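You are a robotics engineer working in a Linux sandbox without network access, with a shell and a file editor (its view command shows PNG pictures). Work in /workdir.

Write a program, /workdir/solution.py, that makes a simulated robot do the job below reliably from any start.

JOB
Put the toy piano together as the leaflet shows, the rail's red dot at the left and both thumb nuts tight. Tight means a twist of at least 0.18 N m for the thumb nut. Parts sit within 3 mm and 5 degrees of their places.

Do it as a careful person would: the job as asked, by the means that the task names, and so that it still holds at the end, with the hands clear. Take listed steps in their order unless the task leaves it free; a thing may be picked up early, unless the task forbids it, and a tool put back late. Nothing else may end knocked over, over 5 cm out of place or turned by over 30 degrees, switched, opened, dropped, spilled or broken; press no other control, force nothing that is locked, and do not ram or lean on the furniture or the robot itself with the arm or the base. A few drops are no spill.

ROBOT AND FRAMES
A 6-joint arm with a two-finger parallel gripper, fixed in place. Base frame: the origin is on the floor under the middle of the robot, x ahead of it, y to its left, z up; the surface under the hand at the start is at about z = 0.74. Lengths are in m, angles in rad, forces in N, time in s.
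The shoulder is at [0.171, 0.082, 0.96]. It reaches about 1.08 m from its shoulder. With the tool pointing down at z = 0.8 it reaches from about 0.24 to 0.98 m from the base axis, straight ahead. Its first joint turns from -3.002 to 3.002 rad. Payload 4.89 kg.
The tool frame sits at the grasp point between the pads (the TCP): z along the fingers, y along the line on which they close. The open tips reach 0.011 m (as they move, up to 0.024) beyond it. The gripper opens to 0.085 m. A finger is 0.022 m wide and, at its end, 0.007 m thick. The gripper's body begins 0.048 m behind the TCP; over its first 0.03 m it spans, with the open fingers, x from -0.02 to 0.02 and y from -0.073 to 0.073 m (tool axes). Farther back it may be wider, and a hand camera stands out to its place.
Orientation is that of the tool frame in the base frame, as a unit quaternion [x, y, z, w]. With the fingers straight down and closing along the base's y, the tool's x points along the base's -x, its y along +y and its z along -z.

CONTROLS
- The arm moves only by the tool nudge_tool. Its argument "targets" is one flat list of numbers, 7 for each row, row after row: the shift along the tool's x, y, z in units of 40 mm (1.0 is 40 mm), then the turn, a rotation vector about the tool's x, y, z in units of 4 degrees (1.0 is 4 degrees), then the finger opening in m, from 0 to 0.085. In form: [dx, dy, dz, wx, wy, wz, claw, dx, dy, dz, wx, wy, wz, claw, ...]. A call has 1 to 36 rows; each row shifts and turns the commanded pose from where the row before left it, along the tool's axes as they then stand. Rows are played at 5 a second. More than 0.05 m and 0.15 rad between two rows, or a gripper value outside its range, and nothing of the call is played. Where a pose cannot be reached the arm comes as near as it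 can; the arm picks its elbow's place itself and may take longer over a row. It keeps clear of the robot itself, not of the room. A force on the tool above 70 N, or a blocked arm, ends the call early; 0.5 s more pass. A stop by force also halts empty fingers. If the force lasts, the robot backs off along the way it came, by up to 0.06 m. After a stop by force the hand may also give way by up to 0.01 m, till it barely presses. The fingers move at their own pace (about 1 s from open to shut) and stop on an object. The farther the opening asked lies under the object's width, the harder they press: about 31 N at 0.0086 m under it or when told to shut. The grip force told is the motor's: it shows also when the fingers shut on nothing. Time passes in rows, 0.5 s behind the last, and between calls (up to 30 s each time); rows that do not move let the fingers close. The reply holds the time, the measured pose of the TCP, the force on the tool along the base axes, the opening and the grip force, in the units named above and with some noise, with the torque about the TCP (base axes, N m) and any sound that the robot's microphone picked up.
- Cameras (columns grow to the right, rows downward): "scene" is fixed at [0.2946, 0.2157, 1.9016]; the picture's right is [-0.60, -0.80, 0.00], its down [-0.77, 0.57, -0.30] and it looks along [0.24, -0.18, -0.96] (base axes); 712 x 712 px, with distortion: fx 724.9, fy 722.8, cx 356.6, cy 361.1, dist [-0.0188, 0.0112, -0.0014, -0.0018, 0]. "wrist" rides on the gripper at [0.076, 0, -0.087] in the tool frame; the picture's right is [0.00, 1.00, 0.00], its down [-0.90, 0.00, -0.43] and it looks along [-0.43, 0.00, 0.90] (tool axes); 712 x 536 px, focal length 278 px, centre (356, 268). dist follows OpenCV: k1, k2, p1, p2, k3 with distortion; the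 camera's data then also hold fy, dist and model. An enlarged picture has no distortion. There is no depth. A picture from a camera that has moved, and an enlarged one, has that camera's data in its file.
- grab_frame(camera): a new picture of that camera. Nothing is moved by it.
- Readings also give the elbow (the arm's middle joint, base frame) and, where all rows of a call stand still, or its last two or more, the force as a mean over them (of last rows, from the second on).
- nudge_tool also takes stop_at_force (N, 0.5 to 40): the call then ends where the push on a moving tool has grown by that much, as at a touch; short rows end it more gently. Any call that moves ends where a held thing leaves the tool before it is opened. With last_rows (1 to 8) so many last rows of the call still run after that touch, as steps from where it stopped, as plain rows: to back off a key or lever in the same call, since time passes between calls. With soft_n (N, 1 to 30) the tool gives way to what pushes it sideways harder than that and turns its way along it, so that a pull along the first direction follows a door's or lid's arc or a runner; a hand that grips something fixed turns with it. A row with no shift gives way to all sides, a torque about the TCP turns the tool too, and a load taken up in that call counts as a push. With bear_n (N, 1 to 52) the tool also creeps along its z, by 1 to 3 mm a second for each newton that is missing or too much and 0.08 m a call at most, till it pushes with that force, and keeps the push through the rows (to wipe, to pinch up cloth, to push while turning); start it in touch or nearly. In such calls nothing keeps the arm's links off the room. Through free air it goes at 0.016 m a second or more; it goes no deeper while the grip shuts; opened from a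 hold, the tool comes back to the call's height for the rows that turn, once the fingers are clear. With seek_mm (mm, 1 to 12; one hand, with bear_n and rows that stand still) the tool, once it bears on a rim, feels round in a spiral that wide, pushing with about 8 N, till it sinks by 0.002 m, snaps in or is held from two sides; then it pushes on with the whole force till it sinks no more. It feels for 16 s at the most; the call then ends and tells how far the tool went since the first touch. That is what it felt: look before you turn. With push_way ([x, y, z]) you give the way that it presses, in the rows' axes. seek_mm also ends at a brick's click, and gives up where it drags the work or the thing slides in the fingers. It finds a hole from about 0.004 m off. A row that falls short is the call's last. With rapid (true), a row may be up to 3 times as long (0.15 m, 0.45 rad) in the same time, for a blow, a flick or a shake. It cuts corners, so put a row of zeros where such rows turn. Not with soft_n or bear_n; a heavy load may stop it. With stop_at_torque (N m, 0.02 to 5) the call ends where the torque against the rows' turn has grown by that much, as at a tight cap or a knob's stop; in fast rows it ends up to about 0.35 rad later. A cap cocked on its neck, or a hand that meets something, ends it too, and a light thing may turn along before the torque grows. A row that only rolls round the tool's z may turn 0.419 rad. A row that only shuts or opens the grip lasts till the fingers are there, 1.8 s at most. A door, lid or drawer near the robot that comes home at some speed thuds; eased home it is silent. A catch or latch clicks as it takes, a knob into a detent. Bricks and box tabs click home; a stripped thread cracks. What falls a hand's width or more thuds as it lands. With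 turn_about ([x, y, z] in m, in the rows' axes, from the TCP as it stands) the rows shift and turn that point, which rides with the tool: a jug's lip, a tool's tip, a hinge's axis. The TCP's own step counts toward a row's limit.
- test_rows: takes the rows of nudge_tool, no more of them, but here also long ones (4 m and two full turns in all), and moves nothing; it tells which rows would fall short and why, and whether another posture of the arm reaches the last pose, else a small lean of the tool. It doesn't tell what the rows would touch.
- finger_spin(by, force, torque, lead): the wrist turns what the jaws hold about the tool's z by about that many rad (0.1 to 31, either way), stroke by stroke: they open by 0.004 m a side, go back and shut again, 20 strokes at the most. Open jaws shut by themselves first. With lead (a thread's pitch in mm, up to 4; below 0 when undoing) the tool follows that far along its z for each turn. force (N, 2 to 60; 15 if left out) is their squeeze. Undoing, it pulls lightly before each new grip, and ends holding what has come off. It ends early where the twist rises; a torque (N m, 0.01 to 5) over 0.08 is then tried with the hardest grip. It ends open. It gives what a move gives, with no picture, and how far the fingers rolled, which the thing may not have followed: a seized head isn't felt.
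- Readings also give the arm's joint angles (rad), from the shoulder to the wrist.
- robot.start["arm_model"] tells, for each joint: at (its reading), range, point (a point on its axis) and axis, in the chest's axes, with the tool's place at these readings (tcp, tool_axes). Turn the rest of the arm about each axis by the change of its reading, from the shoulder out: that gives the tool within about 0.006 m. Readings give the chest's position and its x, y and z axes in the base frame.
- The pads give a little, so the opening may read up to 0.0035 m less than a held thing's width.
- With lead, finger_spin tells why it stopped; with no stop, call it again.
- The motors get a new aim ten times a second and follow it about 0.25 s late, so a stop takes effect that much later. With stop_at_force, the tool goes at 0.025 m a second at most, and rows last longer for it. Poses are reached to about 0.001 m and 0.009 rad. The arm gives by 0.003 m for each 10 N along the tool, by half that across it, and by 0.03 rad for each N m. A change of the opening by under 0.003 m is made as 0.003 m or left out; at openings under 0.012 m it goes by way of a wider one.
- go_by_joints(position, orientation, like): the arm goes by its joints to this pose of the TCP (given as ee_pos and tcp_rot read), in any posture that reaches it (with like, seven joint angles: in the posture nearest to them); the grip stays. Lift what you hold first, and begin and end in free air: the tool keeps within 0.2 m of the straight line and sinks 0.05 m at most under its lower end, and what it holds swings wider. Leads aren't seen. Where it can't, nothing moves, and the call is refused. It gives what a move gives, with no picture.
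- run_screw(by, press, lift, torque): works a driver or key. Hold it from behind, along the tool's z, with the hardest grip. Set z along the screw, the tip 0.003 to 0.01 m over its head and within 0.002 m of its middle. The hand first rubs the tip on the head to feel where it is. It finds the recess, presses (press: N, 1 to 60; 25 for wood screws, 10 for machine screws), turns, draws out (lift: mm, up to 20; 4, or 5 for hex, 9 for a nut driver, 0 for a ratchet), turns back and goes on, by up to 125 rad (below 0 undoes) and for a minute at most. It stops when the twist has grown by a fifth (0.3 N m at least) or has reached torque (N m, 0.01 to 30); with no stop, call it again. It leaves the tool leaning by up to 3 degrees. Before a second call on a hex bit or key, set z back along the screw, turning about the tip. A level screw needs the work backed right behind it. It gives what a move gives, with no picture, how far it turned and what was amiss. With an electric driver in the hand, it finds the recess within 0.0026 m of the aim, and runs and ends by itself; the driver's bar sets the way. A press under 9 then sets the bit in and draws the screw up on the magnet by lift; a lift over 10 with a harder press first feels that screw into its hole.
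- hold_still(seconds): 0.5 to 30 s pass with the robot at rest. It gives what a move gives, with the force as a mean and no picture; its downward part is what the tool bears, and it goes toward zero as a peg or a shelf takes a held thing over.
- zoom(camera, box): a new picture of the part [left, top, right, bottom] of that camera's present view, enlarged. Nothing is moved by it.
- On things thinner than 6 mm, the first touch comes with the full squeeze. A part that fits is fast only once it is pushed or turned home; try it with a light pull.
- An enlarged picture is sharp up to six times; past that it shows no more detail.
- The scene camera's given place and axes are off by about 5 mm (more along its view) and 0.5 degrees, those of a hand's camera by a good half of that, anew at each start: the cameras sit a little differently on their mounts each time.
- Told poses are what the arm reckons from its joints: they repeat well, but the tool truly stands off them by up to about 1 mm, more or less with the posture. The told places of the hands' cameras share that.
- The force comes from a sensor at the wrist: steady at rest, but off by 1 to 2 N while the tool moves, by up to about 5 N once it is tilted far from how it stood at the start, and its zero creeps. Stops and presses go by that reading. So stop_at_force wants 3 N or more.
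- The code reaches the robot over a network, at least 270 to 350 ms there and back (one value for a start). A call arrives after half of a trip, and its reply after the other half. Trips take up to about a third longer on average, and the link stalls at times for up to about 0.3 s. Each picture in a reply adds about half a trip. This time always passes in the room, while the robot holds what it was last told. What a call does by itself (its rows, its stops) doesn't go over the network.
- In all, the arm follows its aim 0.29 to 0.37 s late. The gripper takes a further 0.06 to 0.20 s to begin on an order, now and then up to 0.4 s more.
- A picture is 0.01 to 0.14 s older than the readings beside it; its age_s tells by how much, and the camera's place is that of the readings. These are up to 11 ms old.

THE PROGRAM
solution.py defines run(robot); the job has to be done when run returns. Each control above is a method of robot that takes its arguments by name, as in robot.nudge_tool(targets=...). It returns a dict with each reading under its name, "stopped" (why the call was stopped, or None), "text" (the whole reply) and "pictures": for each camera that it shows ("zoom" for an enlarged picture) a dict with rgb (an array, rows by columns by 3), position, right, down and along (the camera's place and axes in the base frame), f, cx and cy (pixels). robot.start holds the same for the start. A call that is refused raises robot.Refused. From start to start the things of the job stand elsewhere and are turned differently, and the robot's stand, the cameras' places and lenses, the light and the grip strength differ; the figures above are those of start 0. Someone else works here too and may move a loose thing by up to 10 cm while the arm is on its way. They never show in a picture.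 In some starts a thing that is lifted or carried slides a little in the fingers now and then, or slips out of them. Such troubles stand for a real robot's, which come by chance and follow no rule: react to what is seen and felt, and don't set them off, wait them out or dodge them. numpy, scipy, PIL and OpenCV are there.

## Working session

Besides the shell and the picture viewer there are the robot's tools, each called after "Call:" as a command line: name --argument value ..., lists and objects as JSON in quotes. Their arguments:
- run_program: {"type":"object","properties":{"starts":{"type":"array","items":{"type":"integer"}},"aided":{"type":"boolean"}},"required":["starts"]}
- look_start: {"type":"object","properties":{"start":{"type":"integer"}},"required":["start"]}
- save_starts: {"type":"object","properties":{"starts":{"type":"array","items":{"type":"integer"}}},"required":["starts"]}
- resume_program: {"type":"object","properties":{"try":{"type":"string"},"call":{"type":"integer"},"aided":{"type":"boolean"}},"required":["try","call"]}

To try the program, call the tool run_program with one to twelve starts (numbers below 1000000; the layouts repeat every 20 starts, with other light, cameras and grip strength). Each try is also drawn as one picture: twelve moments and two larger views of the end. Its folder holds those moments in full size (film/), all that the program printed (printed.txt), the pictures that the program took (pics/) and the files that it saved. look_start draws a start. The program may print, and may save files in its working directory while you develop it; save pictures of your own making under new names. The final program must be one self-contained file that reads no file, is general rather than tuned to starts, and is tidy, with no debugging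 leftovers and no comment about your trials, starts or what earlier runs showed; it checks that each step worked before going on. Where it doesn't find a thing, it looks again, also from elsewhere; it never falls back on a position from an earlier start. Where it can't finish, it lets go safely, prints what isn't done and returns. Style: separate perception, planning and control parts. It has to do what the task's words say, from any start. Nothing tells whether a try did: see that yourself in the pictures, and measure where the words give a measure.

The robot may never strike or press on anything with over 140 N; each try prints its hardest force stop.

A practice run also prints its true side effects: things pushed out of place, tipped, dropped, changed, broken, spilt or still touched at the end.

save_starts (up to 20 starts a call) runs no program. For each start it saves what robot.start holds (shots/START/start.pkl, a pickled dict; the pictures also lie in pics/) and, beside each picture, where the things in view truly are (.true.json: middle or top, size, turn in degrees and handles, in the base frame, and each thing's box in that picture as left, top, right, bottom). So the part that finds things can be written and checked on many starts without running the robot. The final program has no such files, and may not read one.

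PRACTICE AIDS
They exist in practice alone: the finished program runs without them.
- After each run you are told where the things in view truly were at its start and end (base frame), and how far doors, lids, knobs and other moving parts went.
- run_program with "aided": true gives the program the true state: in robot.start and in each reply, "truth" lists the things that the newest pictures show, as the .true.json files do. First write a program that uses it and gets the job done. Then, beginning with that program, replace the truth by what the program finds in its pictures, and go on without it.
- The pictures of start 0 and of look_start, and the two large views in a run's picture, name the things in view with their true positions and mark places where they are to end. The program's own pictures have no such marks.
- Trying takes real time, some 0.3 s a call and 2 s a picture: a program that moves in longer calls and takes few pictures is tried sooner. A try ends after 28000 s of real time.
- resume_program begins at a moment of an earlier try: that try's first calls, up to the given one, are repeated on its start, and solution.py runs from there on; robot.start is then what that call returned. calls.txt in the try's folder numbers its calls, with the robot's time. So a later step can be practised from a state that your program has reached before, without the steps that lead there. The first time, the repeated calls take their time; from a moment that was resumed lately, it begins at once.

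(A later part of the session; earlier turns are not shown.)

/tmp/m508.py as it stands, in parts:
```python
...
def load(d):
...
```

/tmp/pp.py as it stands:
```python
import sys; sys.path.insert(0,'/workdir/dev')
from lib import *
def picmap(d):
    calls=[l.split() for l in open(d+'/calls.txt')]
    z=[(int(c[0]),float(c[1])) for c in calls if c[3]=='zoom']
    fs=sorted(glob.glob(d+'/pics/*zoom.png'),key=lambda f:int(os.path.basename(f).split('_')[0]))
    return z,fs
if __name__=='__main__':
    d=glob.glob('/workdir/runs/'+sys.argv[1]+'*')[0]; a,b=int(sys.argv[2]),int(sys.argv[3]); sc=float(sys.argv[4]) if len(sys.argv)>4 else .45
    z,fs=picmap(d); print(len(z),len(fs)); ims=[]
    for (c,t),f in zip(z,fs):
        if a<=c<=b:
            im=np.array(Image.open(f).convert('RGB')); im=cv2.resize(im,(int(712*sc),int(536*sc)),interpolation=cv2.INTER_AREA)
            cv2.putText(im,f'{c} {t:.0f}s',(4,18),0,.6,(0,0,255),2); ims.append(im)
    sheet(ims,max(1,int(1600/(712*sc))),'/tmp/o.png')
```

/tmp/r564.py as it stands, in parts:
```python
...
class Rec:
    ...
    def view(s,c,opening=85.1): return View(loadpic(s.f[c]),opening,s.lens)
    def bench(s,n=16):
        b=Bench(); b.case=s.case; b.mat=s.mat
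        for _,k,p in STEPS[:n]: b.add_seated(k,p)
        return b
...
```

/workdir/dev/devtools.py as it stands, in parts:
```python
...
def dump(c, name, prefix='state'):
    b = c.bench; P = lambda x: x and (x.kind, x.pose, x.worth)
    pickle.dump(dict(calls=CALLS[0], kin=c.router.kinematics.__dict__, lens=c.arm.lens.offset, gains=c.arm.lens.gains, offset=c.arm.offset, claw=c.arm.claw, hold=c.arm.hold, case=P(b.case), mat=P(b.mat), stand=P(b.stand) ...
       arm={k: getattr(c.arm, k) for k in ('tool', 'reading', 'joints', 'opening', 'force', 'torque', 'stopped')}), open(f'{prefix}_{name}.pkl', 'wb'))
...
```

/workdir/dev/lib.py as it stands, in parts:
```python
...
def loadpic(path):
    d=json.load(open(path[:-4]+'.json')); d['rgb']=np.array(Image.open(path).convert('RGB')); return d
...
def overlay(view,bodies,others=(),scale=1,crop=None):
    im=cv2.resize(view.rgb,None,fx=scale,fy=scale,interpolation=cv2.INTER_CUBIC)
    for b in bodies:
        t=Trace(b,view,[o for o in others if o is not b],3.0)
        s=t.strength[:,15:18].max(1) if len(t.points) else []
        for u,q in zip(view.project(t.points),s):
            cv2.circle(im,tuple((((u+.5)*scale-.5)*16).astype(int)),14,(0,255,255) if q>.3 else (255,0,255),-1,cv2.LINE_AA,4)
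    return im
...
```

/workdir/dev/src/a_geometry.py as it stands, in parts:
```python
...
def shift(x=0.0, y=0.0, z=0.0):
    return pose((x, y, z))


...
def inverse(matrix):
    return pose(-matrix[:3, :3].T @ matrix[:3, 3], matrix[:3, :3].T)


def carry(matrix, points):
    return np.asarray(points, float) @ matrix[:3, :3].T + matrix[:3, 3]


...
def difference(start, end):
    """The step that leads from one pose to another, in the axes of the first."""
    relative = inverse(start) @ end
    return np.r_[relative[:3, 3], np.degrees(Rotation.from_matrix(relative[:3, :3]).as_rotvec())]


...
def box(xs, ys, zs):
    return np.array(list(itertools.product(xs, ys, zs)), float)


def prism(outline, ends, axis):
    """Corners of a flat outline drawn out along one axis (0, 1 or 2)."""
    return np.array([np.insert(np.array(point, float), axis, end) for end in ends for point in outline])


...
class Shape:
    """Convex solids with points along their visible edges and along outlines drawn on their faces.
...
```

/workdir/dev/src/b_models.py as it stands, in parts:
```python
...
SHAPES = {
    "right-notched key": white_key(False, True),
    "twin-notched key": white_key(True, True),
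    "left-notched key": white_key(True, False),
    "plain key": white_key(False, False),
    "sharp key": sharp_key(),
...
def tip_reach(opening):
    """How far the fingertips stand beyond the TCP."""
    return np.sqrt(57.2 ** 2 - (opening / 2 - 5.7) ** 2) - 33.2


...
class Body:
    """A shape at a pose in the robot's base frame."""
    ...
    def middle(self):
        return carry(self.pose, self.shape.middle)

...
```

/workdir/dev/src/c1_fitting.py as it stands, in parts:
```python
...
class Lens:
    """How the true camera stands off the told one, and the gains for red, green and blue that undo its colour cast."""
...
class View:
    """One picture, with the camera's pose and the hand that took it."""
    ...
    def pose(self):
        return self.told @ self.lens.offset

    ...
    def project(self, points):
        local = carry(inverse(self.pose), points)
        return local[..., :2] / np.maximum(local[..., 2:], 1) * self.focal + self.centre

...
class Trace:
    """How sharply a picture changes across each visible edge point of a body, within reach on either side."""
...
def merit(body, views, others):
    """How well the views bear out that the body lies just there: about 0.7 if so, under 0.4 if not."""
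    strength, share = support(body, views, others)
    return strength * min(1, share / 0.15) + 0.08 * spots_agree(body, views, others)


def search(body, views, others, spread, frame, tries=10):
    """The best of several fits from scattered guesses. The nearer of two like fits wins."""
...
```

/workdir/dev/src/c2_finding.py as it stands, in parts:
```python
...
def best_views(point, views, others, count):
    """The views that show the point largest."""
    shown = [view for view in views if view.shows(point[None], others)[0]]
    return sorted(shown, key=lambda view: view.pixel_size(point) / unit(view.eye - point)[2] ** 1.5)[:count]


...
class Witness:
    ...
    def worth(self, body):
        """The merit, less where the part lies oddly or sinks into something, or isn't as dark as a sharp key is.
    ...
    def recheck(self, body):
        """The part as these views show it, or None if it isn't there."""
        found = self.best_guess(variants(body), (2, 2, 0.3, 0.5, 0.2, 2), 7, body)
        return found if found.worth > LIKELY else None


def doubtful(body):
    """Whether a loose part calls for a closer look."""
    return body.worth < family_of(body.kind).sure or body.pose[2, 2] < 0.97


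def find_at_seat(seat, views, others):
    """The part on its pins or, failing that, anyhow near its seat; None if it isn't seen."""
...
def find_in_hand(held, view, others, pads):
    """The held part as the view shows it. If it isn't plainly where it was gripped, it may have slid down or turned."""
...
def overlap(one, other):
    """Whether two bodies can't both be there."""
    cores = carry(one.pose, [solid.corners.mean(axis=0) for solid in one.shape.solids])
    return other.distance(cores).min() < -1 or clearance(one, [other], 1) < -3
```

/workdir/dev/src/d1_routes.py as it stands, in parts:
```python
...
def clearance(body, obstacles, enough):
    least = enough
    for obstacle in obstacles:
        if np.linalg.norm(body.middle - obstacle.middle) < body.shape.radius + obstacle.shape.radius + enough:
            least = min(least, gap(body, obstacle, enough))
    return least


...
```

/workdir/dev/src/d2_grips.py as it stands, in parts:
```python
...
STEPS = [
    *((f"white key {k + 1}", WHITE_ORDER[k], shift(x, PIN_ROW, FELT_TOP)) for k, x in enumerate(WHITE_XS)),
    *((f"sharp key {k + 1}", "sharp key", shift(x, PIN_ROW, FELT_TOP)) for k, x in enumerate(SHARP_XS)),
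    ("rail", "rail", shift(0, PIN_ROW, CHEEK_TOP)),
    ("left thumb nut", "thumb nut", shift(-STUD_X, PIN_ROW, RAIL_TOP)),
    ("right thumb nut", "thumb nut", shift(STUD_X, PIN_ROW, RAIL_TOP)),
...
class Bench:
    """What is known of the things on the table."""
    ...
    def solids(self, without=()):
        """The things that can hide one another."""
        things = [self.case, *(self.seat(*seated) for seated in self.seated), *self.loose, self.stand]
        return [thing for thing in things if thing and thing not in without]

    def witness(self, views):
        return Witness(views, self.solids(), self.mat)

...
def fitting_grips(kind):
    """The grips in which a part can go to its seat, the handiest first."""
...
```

```bash
cd /workdir/dev; cat > /tmp/hev.py <<'E'
import os; os.environ['OMP_NUM_THREADS']='1'; os.environ['OPENBLAS_NUM_THREADS']='1'
import sys; sys.path.insert(0,'/tmp')
from r564 import *
from multiprocessing import Pool
cv2.setNumThreads(1)
S=pickle.load(open('/tmp/hset.pkl','rb'))
def recs():
    if not os.path.exists('/tmp/hrec.pkl'):
        out={}
        for run in sorted({s[0] for s in S}):
            r=Rec(run); out[run]=(r.case.pose,r.mat.pose,r.lens.offset,r.lens.gains,r.f)
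        pickle.dump(out,open('/tmp/hrec.pkl','wb'))
    return pickle.load(open('/tmp/hrec.pkl','rb'))
RECS=recs()
def setup(s):
    run,c,k,e=s; C,M,o,g,f=RECS[run]; lens=Lens(); lens.offset,lens.gains=o,g
    b=Bench(); b.case=Body('case',C); b.mat=Body('mat',M)
    b.seated=[(k_,p) for _,k_,p in STEPS[:16]]
    v=View(loadpic(f[c]),6,lens)
    return b,v,Body('music rest',v.tool@inverse(fitting_grips('music rest')[k].tool)),v.tool@shift(z=tip_reach(6)-3)
def work(s):
    b,v,held,pads=setup(s)
    f=find_in_hand(held,v,[b.case],pads)
    return f.worth,difference(held.pose,f.pose)
if __name__=='__main__':
    with Pool(2) as p: R=p.map(work,S,1)
    for s,(w,d) in zip(S,R):
        if abs(d[0])>1.0 or abs(d[2])>1.3 or w<.6: print(s[0],s[1],s[2],'h%.0f'%s[3][2],round(w,2),d)
    D=np.array([d for w,d in R]); top=np.array([s[3][2]>22 for s in S])
    print('median',np.median(D[top],axis=0),'mad',1.5*np.median(np.abs(D[top]-np.median(D[top],axis=0)),axis=0),'worth',np.percentile([w for w,d in R],(5,50,95)))
E
time python3 /tmp/hev.py
```

```text
039_start441 460 0 h1 0.83 [-1.02 -0.13  0.23  0.17  0.33 -0.  ]
039_start442 492 0 h3 0.78 [-1.44  0.41  0.57  0.24  0.56  0.06]
039_start444 564 0 h29 0.79 [-1.19  0.17  0.27  0.09 -0.36  0.19]
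039_start444 567 0 h2 0.82 [-3.39  0.41  0.24  0.3   1.13  0.23]
039_start445 457 0 h3 0.76 [-2.34 -0.97 -0.44 -0.43  1.29 -0.31]
039_start446 679 0 h18 0.82 [-3.03  0.14 -0.61  0.07  2.84  0.04]
039_start446 684 0 h3 0.76 [-4.67  0.33 -0.95  0.22  4.09  0.02]
039_start447 579 0 h29 0.8 [-1.13  0.03  0.38  0.07 -0.66  0.04]
039_start447 587 0 h3 0.8 [-1.87  0.14  0.21  0.16 -0.15  0.07]
039_start449 442 0 h3 0.78 [-1.29  0.01 -0.06 -0.    0.53  0.13]
039_start455 638 0 h28 0.8 [-4.63 -0.02 -0.28  0.21  2.75 -0.09]
039_start455 641 0 h6 0.79 [-3.98  0.09 -0.12  0.29  2.14 -0.07]
039_start455 677 0 h28 0.63 [-3.58  0.25 -0.8  -0.34  1.76 -0.11]
039_start456 716 0 h3 0.71 [-1.16 -0.    0.02  0.17  0.31 -0.1 ]
040_start450 488 0 h2 0.74 [-2.34  0.25  0.28  0.17  1.07 -0.24]
040_start451 461 0 h3 0.75 [-1.56 -0.04  0.74  0.19 -0.4   0.06]
040_start452 609 0 h29 0.71 [-1.44 -0.54 -0.29 -0.23  0.69 -0.26]
040_start453 486 0 h3 0.78 [-1.13  0.28  0.68  0.26  0.55  0.04]
040_start454 501 0 h1 0.76 [-1.33  0.58  0.66  0.29  0.25  0.56]
040_start457 869 0 h2 0.79 [-1.03  0.17  0.69  0.36  0.2   0.01]
040_start460 502 0 h4 0.68 [-1.16  0.24  0.19  0.07  0.06  0.17]
040_start461 557 0 h2 0.74 [-1.37 -0.26 -0.02 -0.12  0.26  0.08]
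040_start463 643 0 h2 0.77 [-1.37  0.18  0.7   0.21  0.09  0.4 ]
042_start500 504 0 h2 0.79 [-1.5   0.06  1.26 -0.17  0.1   0.11]
042_start501 479 0 h28 0.78 [-5.54  0.47 -0.99  0.42  3.24 -0.04]
042_start501 484 0 h6 0.8 [-5.25  0.41 -1.04  0.43  3.14 -0.08]
042_start501 520 0 h26 0.64 [-3.15  0.05 -0.68 -0.28  1.62  0.35]
042_start502 452 0 h3 0.78 [-1.18  0.24  0.25  0.15  0.37  0.2 ]
042_start505 457 0 h2 0.8 [-1.49 -0.01  0.22  0.05  0.16  0.03]
042_start506 545 0 h29 0.76 [-5.59  0.32 -0.24 -0.06  3.81  0.28]
042_start506 552 0 h3 0.77 [-2.9   0.3   0.15 -0.03  1.79  0.05]
042_start507 523 0 h1 0.77 [-1.58  0.58  0.62  0.26 -0.22  0.32]
042_start509 666 0 h29 0.77 [ 1.27  0.42  0.68 -0.05 -0.58  0.38]
042_start510 525 0 h1 0.78 [-1.03  0.28  0.77  0.3  -0.15  0.15]
043_start512 660 0 h28 0.79 [-1.54 -0.02  0.15  0.07 -0.02 -0.19]
043_start512 663 0 h1 0.75 [-1.56  0.26  0.67  0.3  -0.19 -0.13]
043_start513 434 0 h2 0.85 [-1.49  0.21  0.69  0.29 -0.14 -0.02]
043_start514 505 0 h27 0.78 [-1.02  0.06  0.31  0.13 -0.27  0.08]
043_start514 508 0 h1 0.74 [-1.53 -0.06  0.16 -0.01  0.06  0.09]
043_start516 575 0 h3 0.79 [-1.24 -0.11  0.05 -0.02  0.25  0.2 ]
043_start517 480 0 h28 0.71 [-1.36 -0.13  0.66  0.22 -0.34 -0.12]
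043_start517 489 0 h2 0.67 [-1.91  0.04  0.    0.32  0.19 -0.1 ]
043_start519 1124 0 h3 0.71 [-1.15  0.5   0.63  0.21 -0.13  0.13]
043_start528 646 0 h2 0.82 [-1.04 -0.02  0.02  0.13  0.63 -0.15]
043_start543 534 0 h3 0.73 [-1.21 -0.07 -0.08 -0.11  0.53 -0.04]
043_start564 520 0 h28 0.78 [-4.75  0.6  -0.72  0.19  2.71  0.07]
043_start564 529 0 h16 0.78 [-7.13  0.92 -0.78  0.55  4.27 -0.06]
043_start564 572 0 h27 0.8 [ -8.43  -0.6  -14.5   -0.06   4.3    0.  ]
043_start564 578 0 h28 0.77 [-4.7  -0.02 -0.93 -0.26  3.52 -0.11]
median [-0.28  0.01  0.3   0.07 -0.23  0.02] mad [0.77 0.06 0.45 0.13 0.47 0.13] worth [0.68 0.77 0.82]
real	0m54.722s
user	1m15.299s
sys	0m1.002s
```

```bash
cd /workdir/dev; cat > /tmp/hev2.py <<'E'
import sys; sys.path.insert(0,'/tmp')
from hev import *
import hev
def make(th=3.0,corner=False,ends=False):
    half = [(55, 0), (55, 62.2), (40, 71.2), (15, 76.1)]
    sheet = prism([(-48, 18), (48, 18), (48, 60), (-48, 60)], [-th], 1)
    spots = [((x, -th, 23.3), (x / 2, -th, 22), -Y, 1) for x in (-36.3, 35.7)]
    marks=[(sheet,-Y)]
    if corner: marks+=[(box([x],(-th,th),[62.2]),Z) for x in (-55,55)]
    if ends: spots+=[((55*s,0,3),(55*s,0,25),s*X,-1) for s in (-1,1)]
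    return Shape([prism(half + [(-x, z) for x, z in half], (-th, th), 1)], marks, spots)
def work2(a):
    s,kw=a; lib.SHAPES['music rest']=make(**kw)
    return work(s)
if __name__=='__main__':
    T=[s for s in S if s[3][2]>22 and not (s[0]=='043_start564' and s[1]==572)]
    for kw in eval(sys.argv[1]):
        with Pool(2) as p: R=p.map(work2,[(s,kw) for s in T],1)
        D=np.array([d for w,d in R]); print(kw,len(T),'median',np.median(D,axis=0),'mad',1.5*np.median(np.abs(D-np.median(D,axis=0)),axis=0),'worth',np.percentile([w for w,d in R],(5,50,95)))
        for s,(w,d) in zip(T,R):
            if abs(d[0]-np.median(D[:,0]))>1.6: print('   ',s[0],s[1],round(w,2),d)
E
time python3 /tmp/hev2.py "[{},dict(corner=True),dict(ends=True),dict(th=3.12),dict(corner=True,ends=True),dict(corner=True,ends=True,th=3.12)]"
```

```text
{} 52 median [-0.26  0.01  0.31  0.07 -0.25  0.02] mad [0.77 0.06 0.45 0.12 0.46 0.14] worth [0.69 0.77 0.81]
    039_start455 638 0.8 [-4.63 -0.02 -0.28  0.21  2.75 -0.09]
    039_start455 677 0.63 [-3.58  0.25 -0.8  -0.34  1.76 -0.11]
    042_start501 479 0.78 [-5.54  0.47 -0.99  0.42  3.24 -0.04]
    042_start501 520 0.64 [-3.15  0.05 -0.68 -0.28  1.62  0.35]
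    042_start506 545 0.76 [-5.59  0.32 -0.24 -0.06  3.81  0.28]
    043_start564 520 0.78 [-4.75  0.6  -0.72  0.19  2.71  0.07]
    043_start564 578 0.77 [-4.7  -0.02 -0.93 -0.26  3.52 -0.11]
{'corner': True} 52 median [-0.26  0.03  0.17  0.07 -0.33  0.03] mad [0.57 0.12 0.5  0.1  0.4  0.14] worth [0.66 0.74 0.79]
    039_start455 677 0.77 [ -6.04   0.38 -16.73   0.09   2.55  -0.23]
    042_start501 520 0.56 [-3.14  0.05 -0.66 -0.25  1.62  0.34]
{'ends': True} 52 median [-0.22  0.01  0.37  0.06 -0.34  0.02] mad [0.57 0.07 0.38 0.11 0.45 0.13] worth [0.68 0.76 0.82]
    039_start455 677 0.55 [-3.58  0.25 -0.8  -0.34  1.76 -0.11]
    042_start501 520 0.64 [-3.15  0.05 -0.68 -0.28  1.62  0.35]
{'th': 3.12} 52 median [-0.14 -0.    0.12  0.02 -0.25  0.02] mad [0.67 0.19 0.18 0.07 0.36 0.15] worth [0.74 0.81 0.85]
    039_start455 677 0.81 [ -5.91   0.48 -17.62   0.16   2.67  -0.16]
    042_start501 520 0.64 [-3.09 -0.41 -0.55 -0.76  1.32  0.05]
{'corner': True, 'ends': True} 52 median [-0.21 -0.    0.08  0.03 -0.32  0.02] mad [0.57 0.14 0.43 0.1  0.42 0.15] worth [0.64 0.72 0.8 ]
    039_start455 677 0.77 [ -5.91   0.35 -16.92   0.07   2.49  -0.25]
    042_start501 520 0.56 [-3.14  0.05 -0.66 -0.25  1.62  0.34]
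{'corner': True, 'ends': True, 'th': 3.12} 52 median [-0.2  -0.    0.06 -0.01 -0.31  0.  ] mad [0.57 0.13 0.48 0.09 0.44 0.15] worth [0.66 0.77 0.84]
    039_start455 677 0.76 [ -5.83   0.73 -17.03   0.37   2.44  -0.1 ]
    042_start501 520 0.55 [-3.02 -0.69 -0.85 -0.93  1.39 -0.12]
    042_start509 666 0.75 [ 1.58  0.04 -0.34 -0.36 -0.6   0.17]
real	1m2.428s
user	1m53.023s
sys	0m6.766s
```

```bash
cd /workdir/dev; python3 /tmp/hev2.py "[dict(corner=True,th=3.12),dict(corner=True,th=3.2),dict(th=3.2)]"; cat > /tmp/hv.py <<'E'
import sys; sys.path.insert(0,'/tmp')
from hev2 import *
lib.SHAPES['music rest']=make(corner=True,th=3.12); ims=[]
T=[s for s in S if s[3][2]>22]
for s in T[3::7]:
    b,v,held,pads=setup(s); f=find_in_hand(held,v,[b.case],pads)
    t=Trace(f,v,[b.case],3.0); k=np.abs(f.shape.along[t.seen][:,1])>.9
    print(s[0],difference(held.pose,f.pose),[(int(p[0]),int(p[2]),round(t.offsets[q.argmax()],1),round(q[15:18].max(),2)) for p,q in zip(f.shape.points[t.seen][k],t.strength[k])][::2])
    im=overlay(v,[f],[b.case],3); u=(v.project(carry(f.pose,[(0,0,70)]))[0]*3).astype(int)
    ims.append(im[300:1500,u[0]-100:u[0]+100])
sheet(ims,8,'/tmp/o.png')
E
python3 /tmp/hv.py
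```

```text
{'corner': True, 'th': 3.12} 52 median [-0.2   0.    0.08  0.03 -0.3   0.01] mad [0.58 0.09 0.48 0.08 0.42 0.15] worth [0.69 0.78 0.82]
    039_start455 677 0.76 [ -6.35   0.63 -16.35   0.26   2.7   -0.1 ]
    042_start501 520 0.55 [-3.02 -0.69 -0.85 -0.93  1.39 -0.12]
{'corner': True, 'th': 3.2} 52 median [-0.2  -0.02  0.07 -0.01 -0.34 -0.  ] mad [0.62 0.14 0.47 0.11 0.46 0.14] worth [0.69 0.77 0.82]
    039_start455 677 0.71 [ -5.97   0.35 -16.85   0.01   2.54  -0.15]
    042_start501 520 0.75 [ -1.83  -0.41 -19.22  -0.11   0.52  -0.05]
{'th': 3.2} 52 median [-0.11 -0.01  0.02 -0.   -0.29 -0.  ] mad [0.57 0.15 0.11 0.08 0.37 0.14] worth [0.73 0.81 0.85]
039_start443 [-0.36  0.02 -0.2   0.11 -0.03 -0.1 ] [(-55, 62, np.float64(0.0), np.float32(0.6)), (-55, 0, np.float64(0.2), np.float32(0.95)), (-55, 62, np.float64(0.0), np.float32(0.6)), (-55, 62, np.float64(0.2), np.float32(0.56)), (55, 62, np.float64(0.0), np.float32(0.67)), (55, 62, np.float64(0.0), np.float32(0.68))]
039_start455 [-0.07 -0.2   0.58  0.06 -0.48 -0.08] [(-55, 62, np.float64(0.0), np.float32(0.62)), (-55, 0, np.float64(0.0), np.float32(0.96)), (-55, 62, np.float64(0.0), np.float32(0.62)), (-55, 62, np.float64(0.0), np.float32(0.64)), (55, 62, np.float64(0.2), np.float32(0.8)), (55, 62, np.float64(-0.2), np.float32(0.79))]
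040_start453 [ 0.17  0.01  0.06  0.02 -0.09 -0.02] [(-55, 62, np.float64(0.0), np.float32(0.58)), (-55, 0, np.float64(0.2), np.float32(0.96)), (-55, 62, np.float64(0.0), np.float32(0.58)), (-55, 62, np.float64(0.0), np.float32(0.6)), (55, 62, np.float64(0.0), np.float32(0.8)), (55, 62, np.float64(0.0), np.float32(0.8))]
040_start462 [-0.45 -0.01  0.47  0.05 -0.6   0.21] [(-55, 62, np.float64(-0.2), np.float32(0.38)), (-55, 0, np.float64(0.0), np.float32(0.92)), (-55, 62, np.float64(-0.2), np.float32(0.38)), (-55, 62, np.float64(0.0), np.float32(0.32)), (55, 62, np.float64(0.0), np.float32(0.72)), (55, 62, np.float64(0.0), np.float32(0.72))]
042_start503 [ 0.08 -0.    0.05 -0.01 -0.07  0.01] [(-55, 62, np.float64(0.2), np.float32(0.47)), (-55, 0, np.float64(0.0), np.float32(0.93)), (-55, 62, np.float64(0.2), np.float32(0.47)), (-55, 62, np.float64(0.0), np.float32(0.45)), (55, 62, np.float64(0.2), np.float32(0.72)), (55, 62, np.float64(-0.2), np.float32(0.73))]
042_start511 [-0.78  0.38  0.47  0.08 -0.83  0.26] [(-55, 62, np.float64(0.0), np.float32(0.56)), (-55, 0, np.float64(0.2), np.float32(0.88)), (-55, 62, np.float64(0.0), np.float32(0.56)), (-55, 62, np.float64(0.0), np.float32(0.6)), (55, 62, np.float64(0.0), np.float32(0.74)), (55, 62, np.float64(0.0), np.float32(0.71))]
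043_start517 [-1.14 -0.28  0.63  0.12 -0.49 -0.13] [(-55, 62, np.float64(-0.2), np.float32(0.25)), (-55, 0, np.float64(-0.2), np.float32(0.95)), (-55, 62, np.float64(-0.2), np.float32(0.25)), (-55, 62, np.float64(0.2), np.float32(0.24)), (55, 62, np.float64(0.2), np.float32(0.72)), (55, 62, np.float64(-0.2), np.float32(0.73))]
043_start564 [-0.52  0.38  0.91 -0.    0.28  0.16] [(-55, 62, np.float64(0.0), np.float32(0.67)), (-55, 0, np.float64(0.0), np.float32(0.96)), (-55, 62, np.float64(0.0), np.float32(0.67)), (-55, 62, np.float64(-0.2), np.float32(0.67)), (55, 62, np.float64(0.2), np.float32(0.81)), (55, 62, np.float64(-0.2), np.float32(0.81))]
```

View /tmp/o.png

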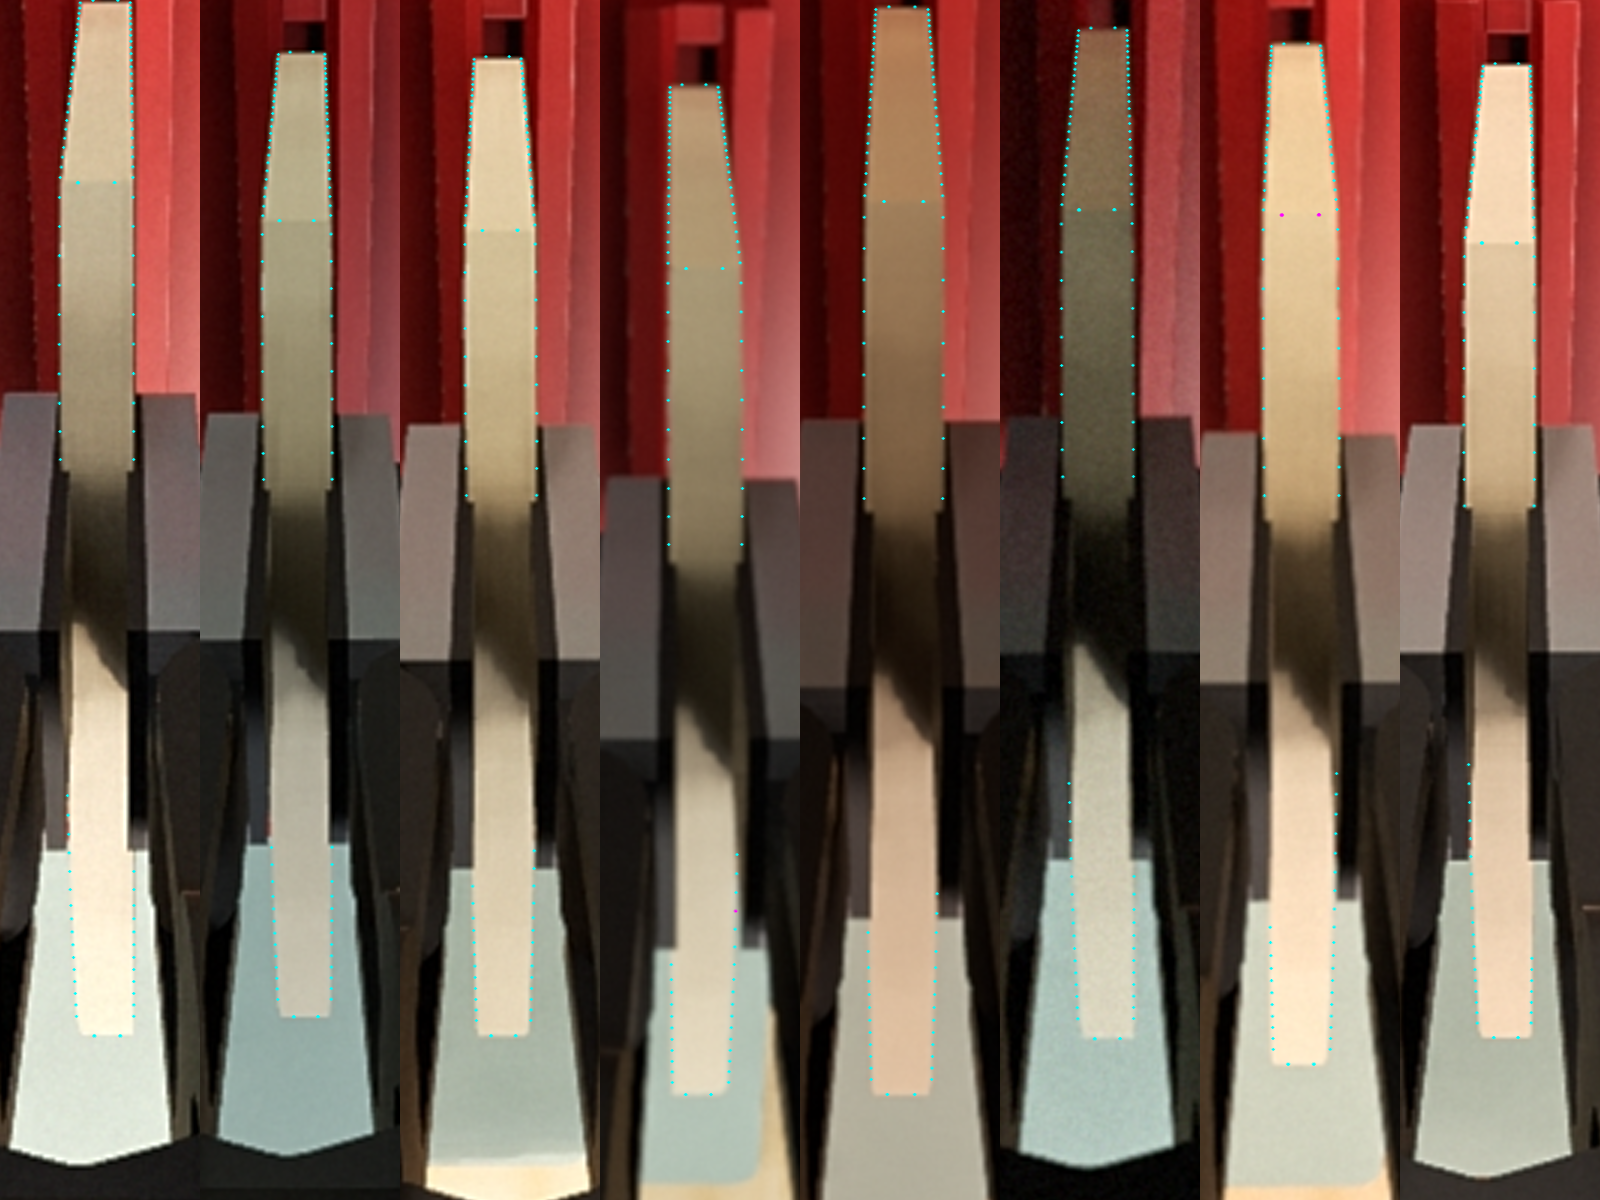

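```bash
cd /workdir/dev; cat > /tmp/r564c.py <<'E'
import sys; sys.path.insert(0,'/tmp')
from r564 import *
r=Rec('043_start564'); b=r.bench()
vs=[r.view(c) for c in (601,603,605)]
piano=search(b.piano,vs,[],(2,2,.3,.02,.02,1),pose(b.piano.middle),3); b.case=Body('case',piano.pose)
seat=b.seat(*STEPS[16][1:]); b.stand=Body('stand',b.case.pose@shift(-239.5,50.4,0))
for cs,ins in (((547,549,551),(560,562,564,566,568)),((594,596,598),(607,609,611,613,615))):
    f=find_at_seat(seat,[r.view(c) for c in cs],b.solids()); print(cs,f.worth,difference(seat.pose,f.pose))
    views=[r.view(c) for c in ins]
    near=best_views(f.middle,views,b.solids(),3); w=b.witness(near)
    print(' worth as is',w.worth(f),merit(f,near,b.solids()),clearance(f,b.solids(),0),[views.index(v) for v in near])
    s=w.recheck(f); print(' recheck',s and (s.worth,difference(seat.pose,s.pose),doubtful(s),[o.kind for o in b.solids() if overlap(s,o)],clearance(s,b.solids(),0)))
E
time python3 /tmp/r564c.py
```

```text
(547, 549, 551) 0.7178463516688613 [ 8.29 -0.01  4.76  0.17 -5.72  0.32]
 worth as is 0.4888131294423652 0.47287281095691486 -0.2259253391759728 [2, 4, 0]
 recheck (np.float64(0.5529967277255289), array([ 8.31, -0.14,  4.83,  0.03, -5.74, -0.17]), np.True_, [], np.float64(-0.17398955386320836))
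(594, 596, 598) 0.72382663394493 [ 5.54 -0.43  4.54 -0.09 -5.13  0.17]
 worth as is 0.40083598996151076 0.35894392132737907 -0.29369327877063256 [2, 4, 0]
 recheck (np.float64(0.549090162117075), array([ 6.49, -0.56,  4.42, -0.31, -5.09, -0.28]), np.True_, [], np.float64(-0.49340680554361427))
real	0m27.820s
user	0m41.973s
sys	0m0.553s
```

```bash
cd /workdir/dev; cat > /tmp/p3.py <<'E'
import sys; sys.path.insert(0,'/tmp')
from r564 import *
r=Rec(sys.argv[1]); k=int(sys.argv[2]); _,kind,place=STEPS[k]; seat=r.case.pose@place
for c in r.calls:
    d=json.load(open(r.f[c][:-4]+'.json')); d['rgb']=None; v=View(d,6,r.lens)
    e=difference(seat,v.tool)
    if abs(e[0])<8 and e[2]<75 and -110<e[1]<10: print(c,e[:3].round(1),(inverse(seat)@v.tool)[:3,2].round(2),(inverse(seat)@v.tool)[:3,0].round(0))
E
python3 /tmp/p3.py 043_start519 10 | head -70
```

```text
330 [  0.8 -32.4  71.2] [ 0. -0. -1.] [-0. -1.  0.]
337 [  0.6 -31.7  57.5] [-0.01 -0.01 -1.  ] [ 0. -1.  0.]
341 [  0.2 -31.3  61. ] [-0.   -0.03 -1.  ] [ 0. -1.  0.]
352 [  0.7 -32.3  58.3] [-0.   -0.01 -1.  ] [-0. -1.  0.]
360 [ -0.1 -31.1  61.2] [-0.01 -0.03 -1.  ] [-0. -1.  0.]
365 [  0.6 -32.3  57.2] [ 0.   -0.03 -1.  ] [ 0. -1.  0.]
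371 [  0.8 -30.5  57.4] [ 0.   -0.02 -1.  ] [-0. -1.  0.]
380 [ -0.7 -32.7  58.1] [-0.   -0.01 -1.  ] [ 0. -1.  0.]
388 [  0.9 -32.8  58.6] [-0.   -0.03 -1.  ] [ 0. -1.  0.]
393 [  0.8 -31.6  58.3] [ 0.   -0.03 -1.  ] [ 0. -1.  0.]
398 [  0.2 -33.4  58.6] [-0.01 -0.02 -1.  ] [ 0. -1.  0.]
403 [  0.5 -30.7  58. ] [ 0.01 -0.05 -1.  ] [-0. -1.  0.]
407 [ -0.5 -28.8  60.8] [-0.   -0.08 -1.  ] [ 0. -1.  0.]
414 [  0.6 -30.1  59.7] [ 0.   -0.06 -1.  ] [ 0. -1.  0.]
423 [  0.9 -30.2  58.3] [-0.   -0.07 -1.  ] [ 0. -1.  0.]
428 [ -0.2 -32.3  58.1] [-0.   -0.06 -1.  ] [-0. -1.  0.]
514 [  0.3 -30.3  69.7] [ 0.01  0.   -1.  ] [ 0. -1. -0.]
521 [  0.6 -32.   58.5] [-0.   -0.01 -1.  ] [ 0. -1.  0.]
526 [ -0.5 -32.3  57.9] [-0.   -0.01 -1.  ] [ 0. -1.  0.]
531 [  1.2 -31.6  57.4] [ 0.01 -0.02 -1.  ] [ 0. -1.  0.]
543 [ -0.1 -32.9  58.2] [-0.01 -0.01 -1.  ] [ 0. -1.  0.]
549 [  0.6 -32.9  58.6] [-0.   -0.01 -1.  ] [ 0. -1.  0.]
560 [  0.8 -31.7  58.9] [-0.   -0.01 -1.  ] [ 0. -1.  0.]
565 [ -0.1 -32.   59.7] [-0.   -0.02 -1.  ] [-0. -1.  0.]
576 [  1.3 -32.2  59. ] [-0.01 -0.02 -1.  ] [-0. -1.  0.]
581 [ -0.  -30.9  57.8] [-0.   -0.04 -1.  ] [ 0. -1.  0.]
586 [ -0.4 -32.4  58.7] [-0.   -0.04 -1.  ] [ 0. -1.  0.]
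595 [  0.8 -31.8  59.9] [-0.   -0.03 -1.  ] [ 0. -1.  0.]
600 [ -0.7 -32.3  58.1] [ 0.   -0.04 -1.  ] [-0. -1.  0.]
606 [  0.2 -33.2  57.6] [ 0.   -0.03 -1.  ] [-0. -1.  0.]
613 [ -0.  -30.2  60.4] [-0.01 -0.05 -1.  ] [ 0. -1.  0.]
624 [ -0.7 -32.2  60.1] [-0.01 -0.06 -1.  ] [-0. -1.  0.]
675 [  0.4 -30.   68.4] [-0.01 -0.   -1.  ] [ 0. -1.  0.]
686 [  0.5 -32.2  58.4] [-0.   -0.02 -1.  ] [ 0. -1.  0.]
693 [  0.2 -31.2  57.7] [-0.   -0.01 -1.  ] [ 0. -1.  0.]
699 [  1.2 -31.5  57.5] [-0.01 -0.02 -1.  ] [ 0. -1.  0.]
705 [  0.  -31.8  58. ] [-0.01 -0.01 -1.  ] [ 0. -1.  0.]
712 [  0.3 -32.9  57.2] [-0.01 -0.01 -1.  ] [ 0. -1.  0.]
717 [  0.4 -31.5  57.8] [-0.   -0.02 -1.  ] [ 0. -1.  0.]
727 [ -0.4 -34.2  60.4] [ 0.  0. -1.] [ 0. -1. -0.]
732 [  1.1 -32.3  58. ] [-0.01 -0.02 -1.  ] [ 0. -1.  0.]
737 [  0.2 -32.5  58.3] [-0.01 -0.02 -1.  ] [ 0. -1.  0.]
748 [ -0.2 -32.6  58. ] [-0.01 -0.03 -1.  ] [ 0. -1.  0.]
754 [  1.  -32.6  57.9] [-0.   -0.01 -1.  ] [-0. -1.  0.]
762 [ -1.1 -32.2  58.5] [-0.   -0.01 -1.  ] [ 0. -1.  0.]
767 [  0.6 -33.3  58.6] [-0.01 -0.01 -1.  ] [ 0. -1.  0.]
772 [  0.2 -31.6  56.3] [-0.   -0.03 -1.  ] [-0. -1.  0.]
778 [ -0.3 -34.3  57.2] [-0.01 -0.01 -1.  ] [ 0. -1.  0.]
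870 [  0.3 -31.1  69.8] [ 0. -0. -1.] [ 0. -1.  0.]
873 [  0.4 -30.5  50.5] [ 0.   -0.01 -1.  ] [ 0. -1.  0.]
940 [-0.1 -8.2 67.3] [-0.    0.27 -0.96] [ 1. -0. -0.]
```

```bash
cd /workdir/dev; cat > /tmp/p4.py <<'E'
import sys; sys.path.insert(0,'/tmp')
from r564 import *
r=Rec('043_start519'); b=r.bench(10); _,kind,place=STEPS[10]; ims=[]
g=fitting_grips('sharp key')
for c in (330,341,428,514,675,870,873):
    v=r.view(c,10.8); seat=b.seat(kind,place)
    grip=[x for x in g if np.abs(difference(seat.pose@x.tool,v.tool)[[0,1,3,4,5]]).max()<7][1]
    held=Body(kind,v.tool@inverse(grip.tool)); pads=v.tool@shift(z=tip_reach(10.8)-3)
    found=find_in_hand(held,v,b.solids(),pads)
    frame=pose(found.middle,b.case.pose[:3,:3])
    p=search(b.piano,[v],[found],(1.2,1.2,.3,.02,.02,.3),frame,2)
    print(c,round(found.worth,2),'vs nominal',difference(held.pose,found.pose),'in seat',difference(p.pose@place,found.pose),'case',round(p.worth,2),difference(frame,p.pose@inverse(b.case.pose)@frame))
    im=overlay(v,[found],[p],2); u=(v.project(found.middle[None])[0]*2).astype(int)
    ims.append(im[:,max(0,u[0]-190):u[0]+190])
sheet(ims[:4],4,'/tmp/o.png'); sheet(ims[4:],4,'/tmp/o2.png')
E
python3 /tmp/p4.py
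```

```text
330 0.55 vs nominal [ 0.4   2.03  1.32  1.2  -0.44 -0.42] in seat [ 1.47  0.29 27.27  1.03 -0.58 -0.78] case 0.64 [ 0.08 -0.79  1.16 -0.01 -0.   -0.01]
341 0.57 vs nominal [-0.31  1.31  1.62  0.14 -0.05  0.16] in seat [-0.09  0.15 16.69 -1.32  0.08  0.41] case 0.68 [-0.19 -1.25  1.18  0.    0.    0.02]
428 0.69 vs nominal [-0.12  4.79  7.35  6.94  0.14 -0.02] in seat [-0.38  1.59 18.33  3.75  0.15 -0.25] case 0.67 [ 0.15 -1.25  1.25  0.    0.    0.  ]
514 0.66 vs nominal [-0.1   1.73  7.97  9.46  0.32 -0.11] in seat [ 0.15  2.47 32.66  9.54  0.04  0.07] case 0.66 [ 0.19 -1.01  1.09  0.    0.    0.02]
675 0.57 vs nominal [-0.21  0.78  2.19 -0.16  0.13  0.07] in seat [-0.26  1.79 25.55 -0.18  0.49  0.13] case 0.67 [ 0.16 -0.98  1.06  0.    0.    0.02]
870 0.55 vs nominal [-0.25  1.73  0.93  0.42  0.18  0.05] in seat [ 0.09  1.58 25.5   0.37  0.    0.17] case 0.65 [-0.   -1.03  1.17  0.    0.    0.03]
873 0.61 vs nominal [-0.13  3.94  3.96  3.03 -0.03  0.06] in seat [ 0.43  4.25  8.7   2.26 -0.28  0.14] case 0.7 [-0.03 -1.33  1.34  0.    0.    0.02]
```

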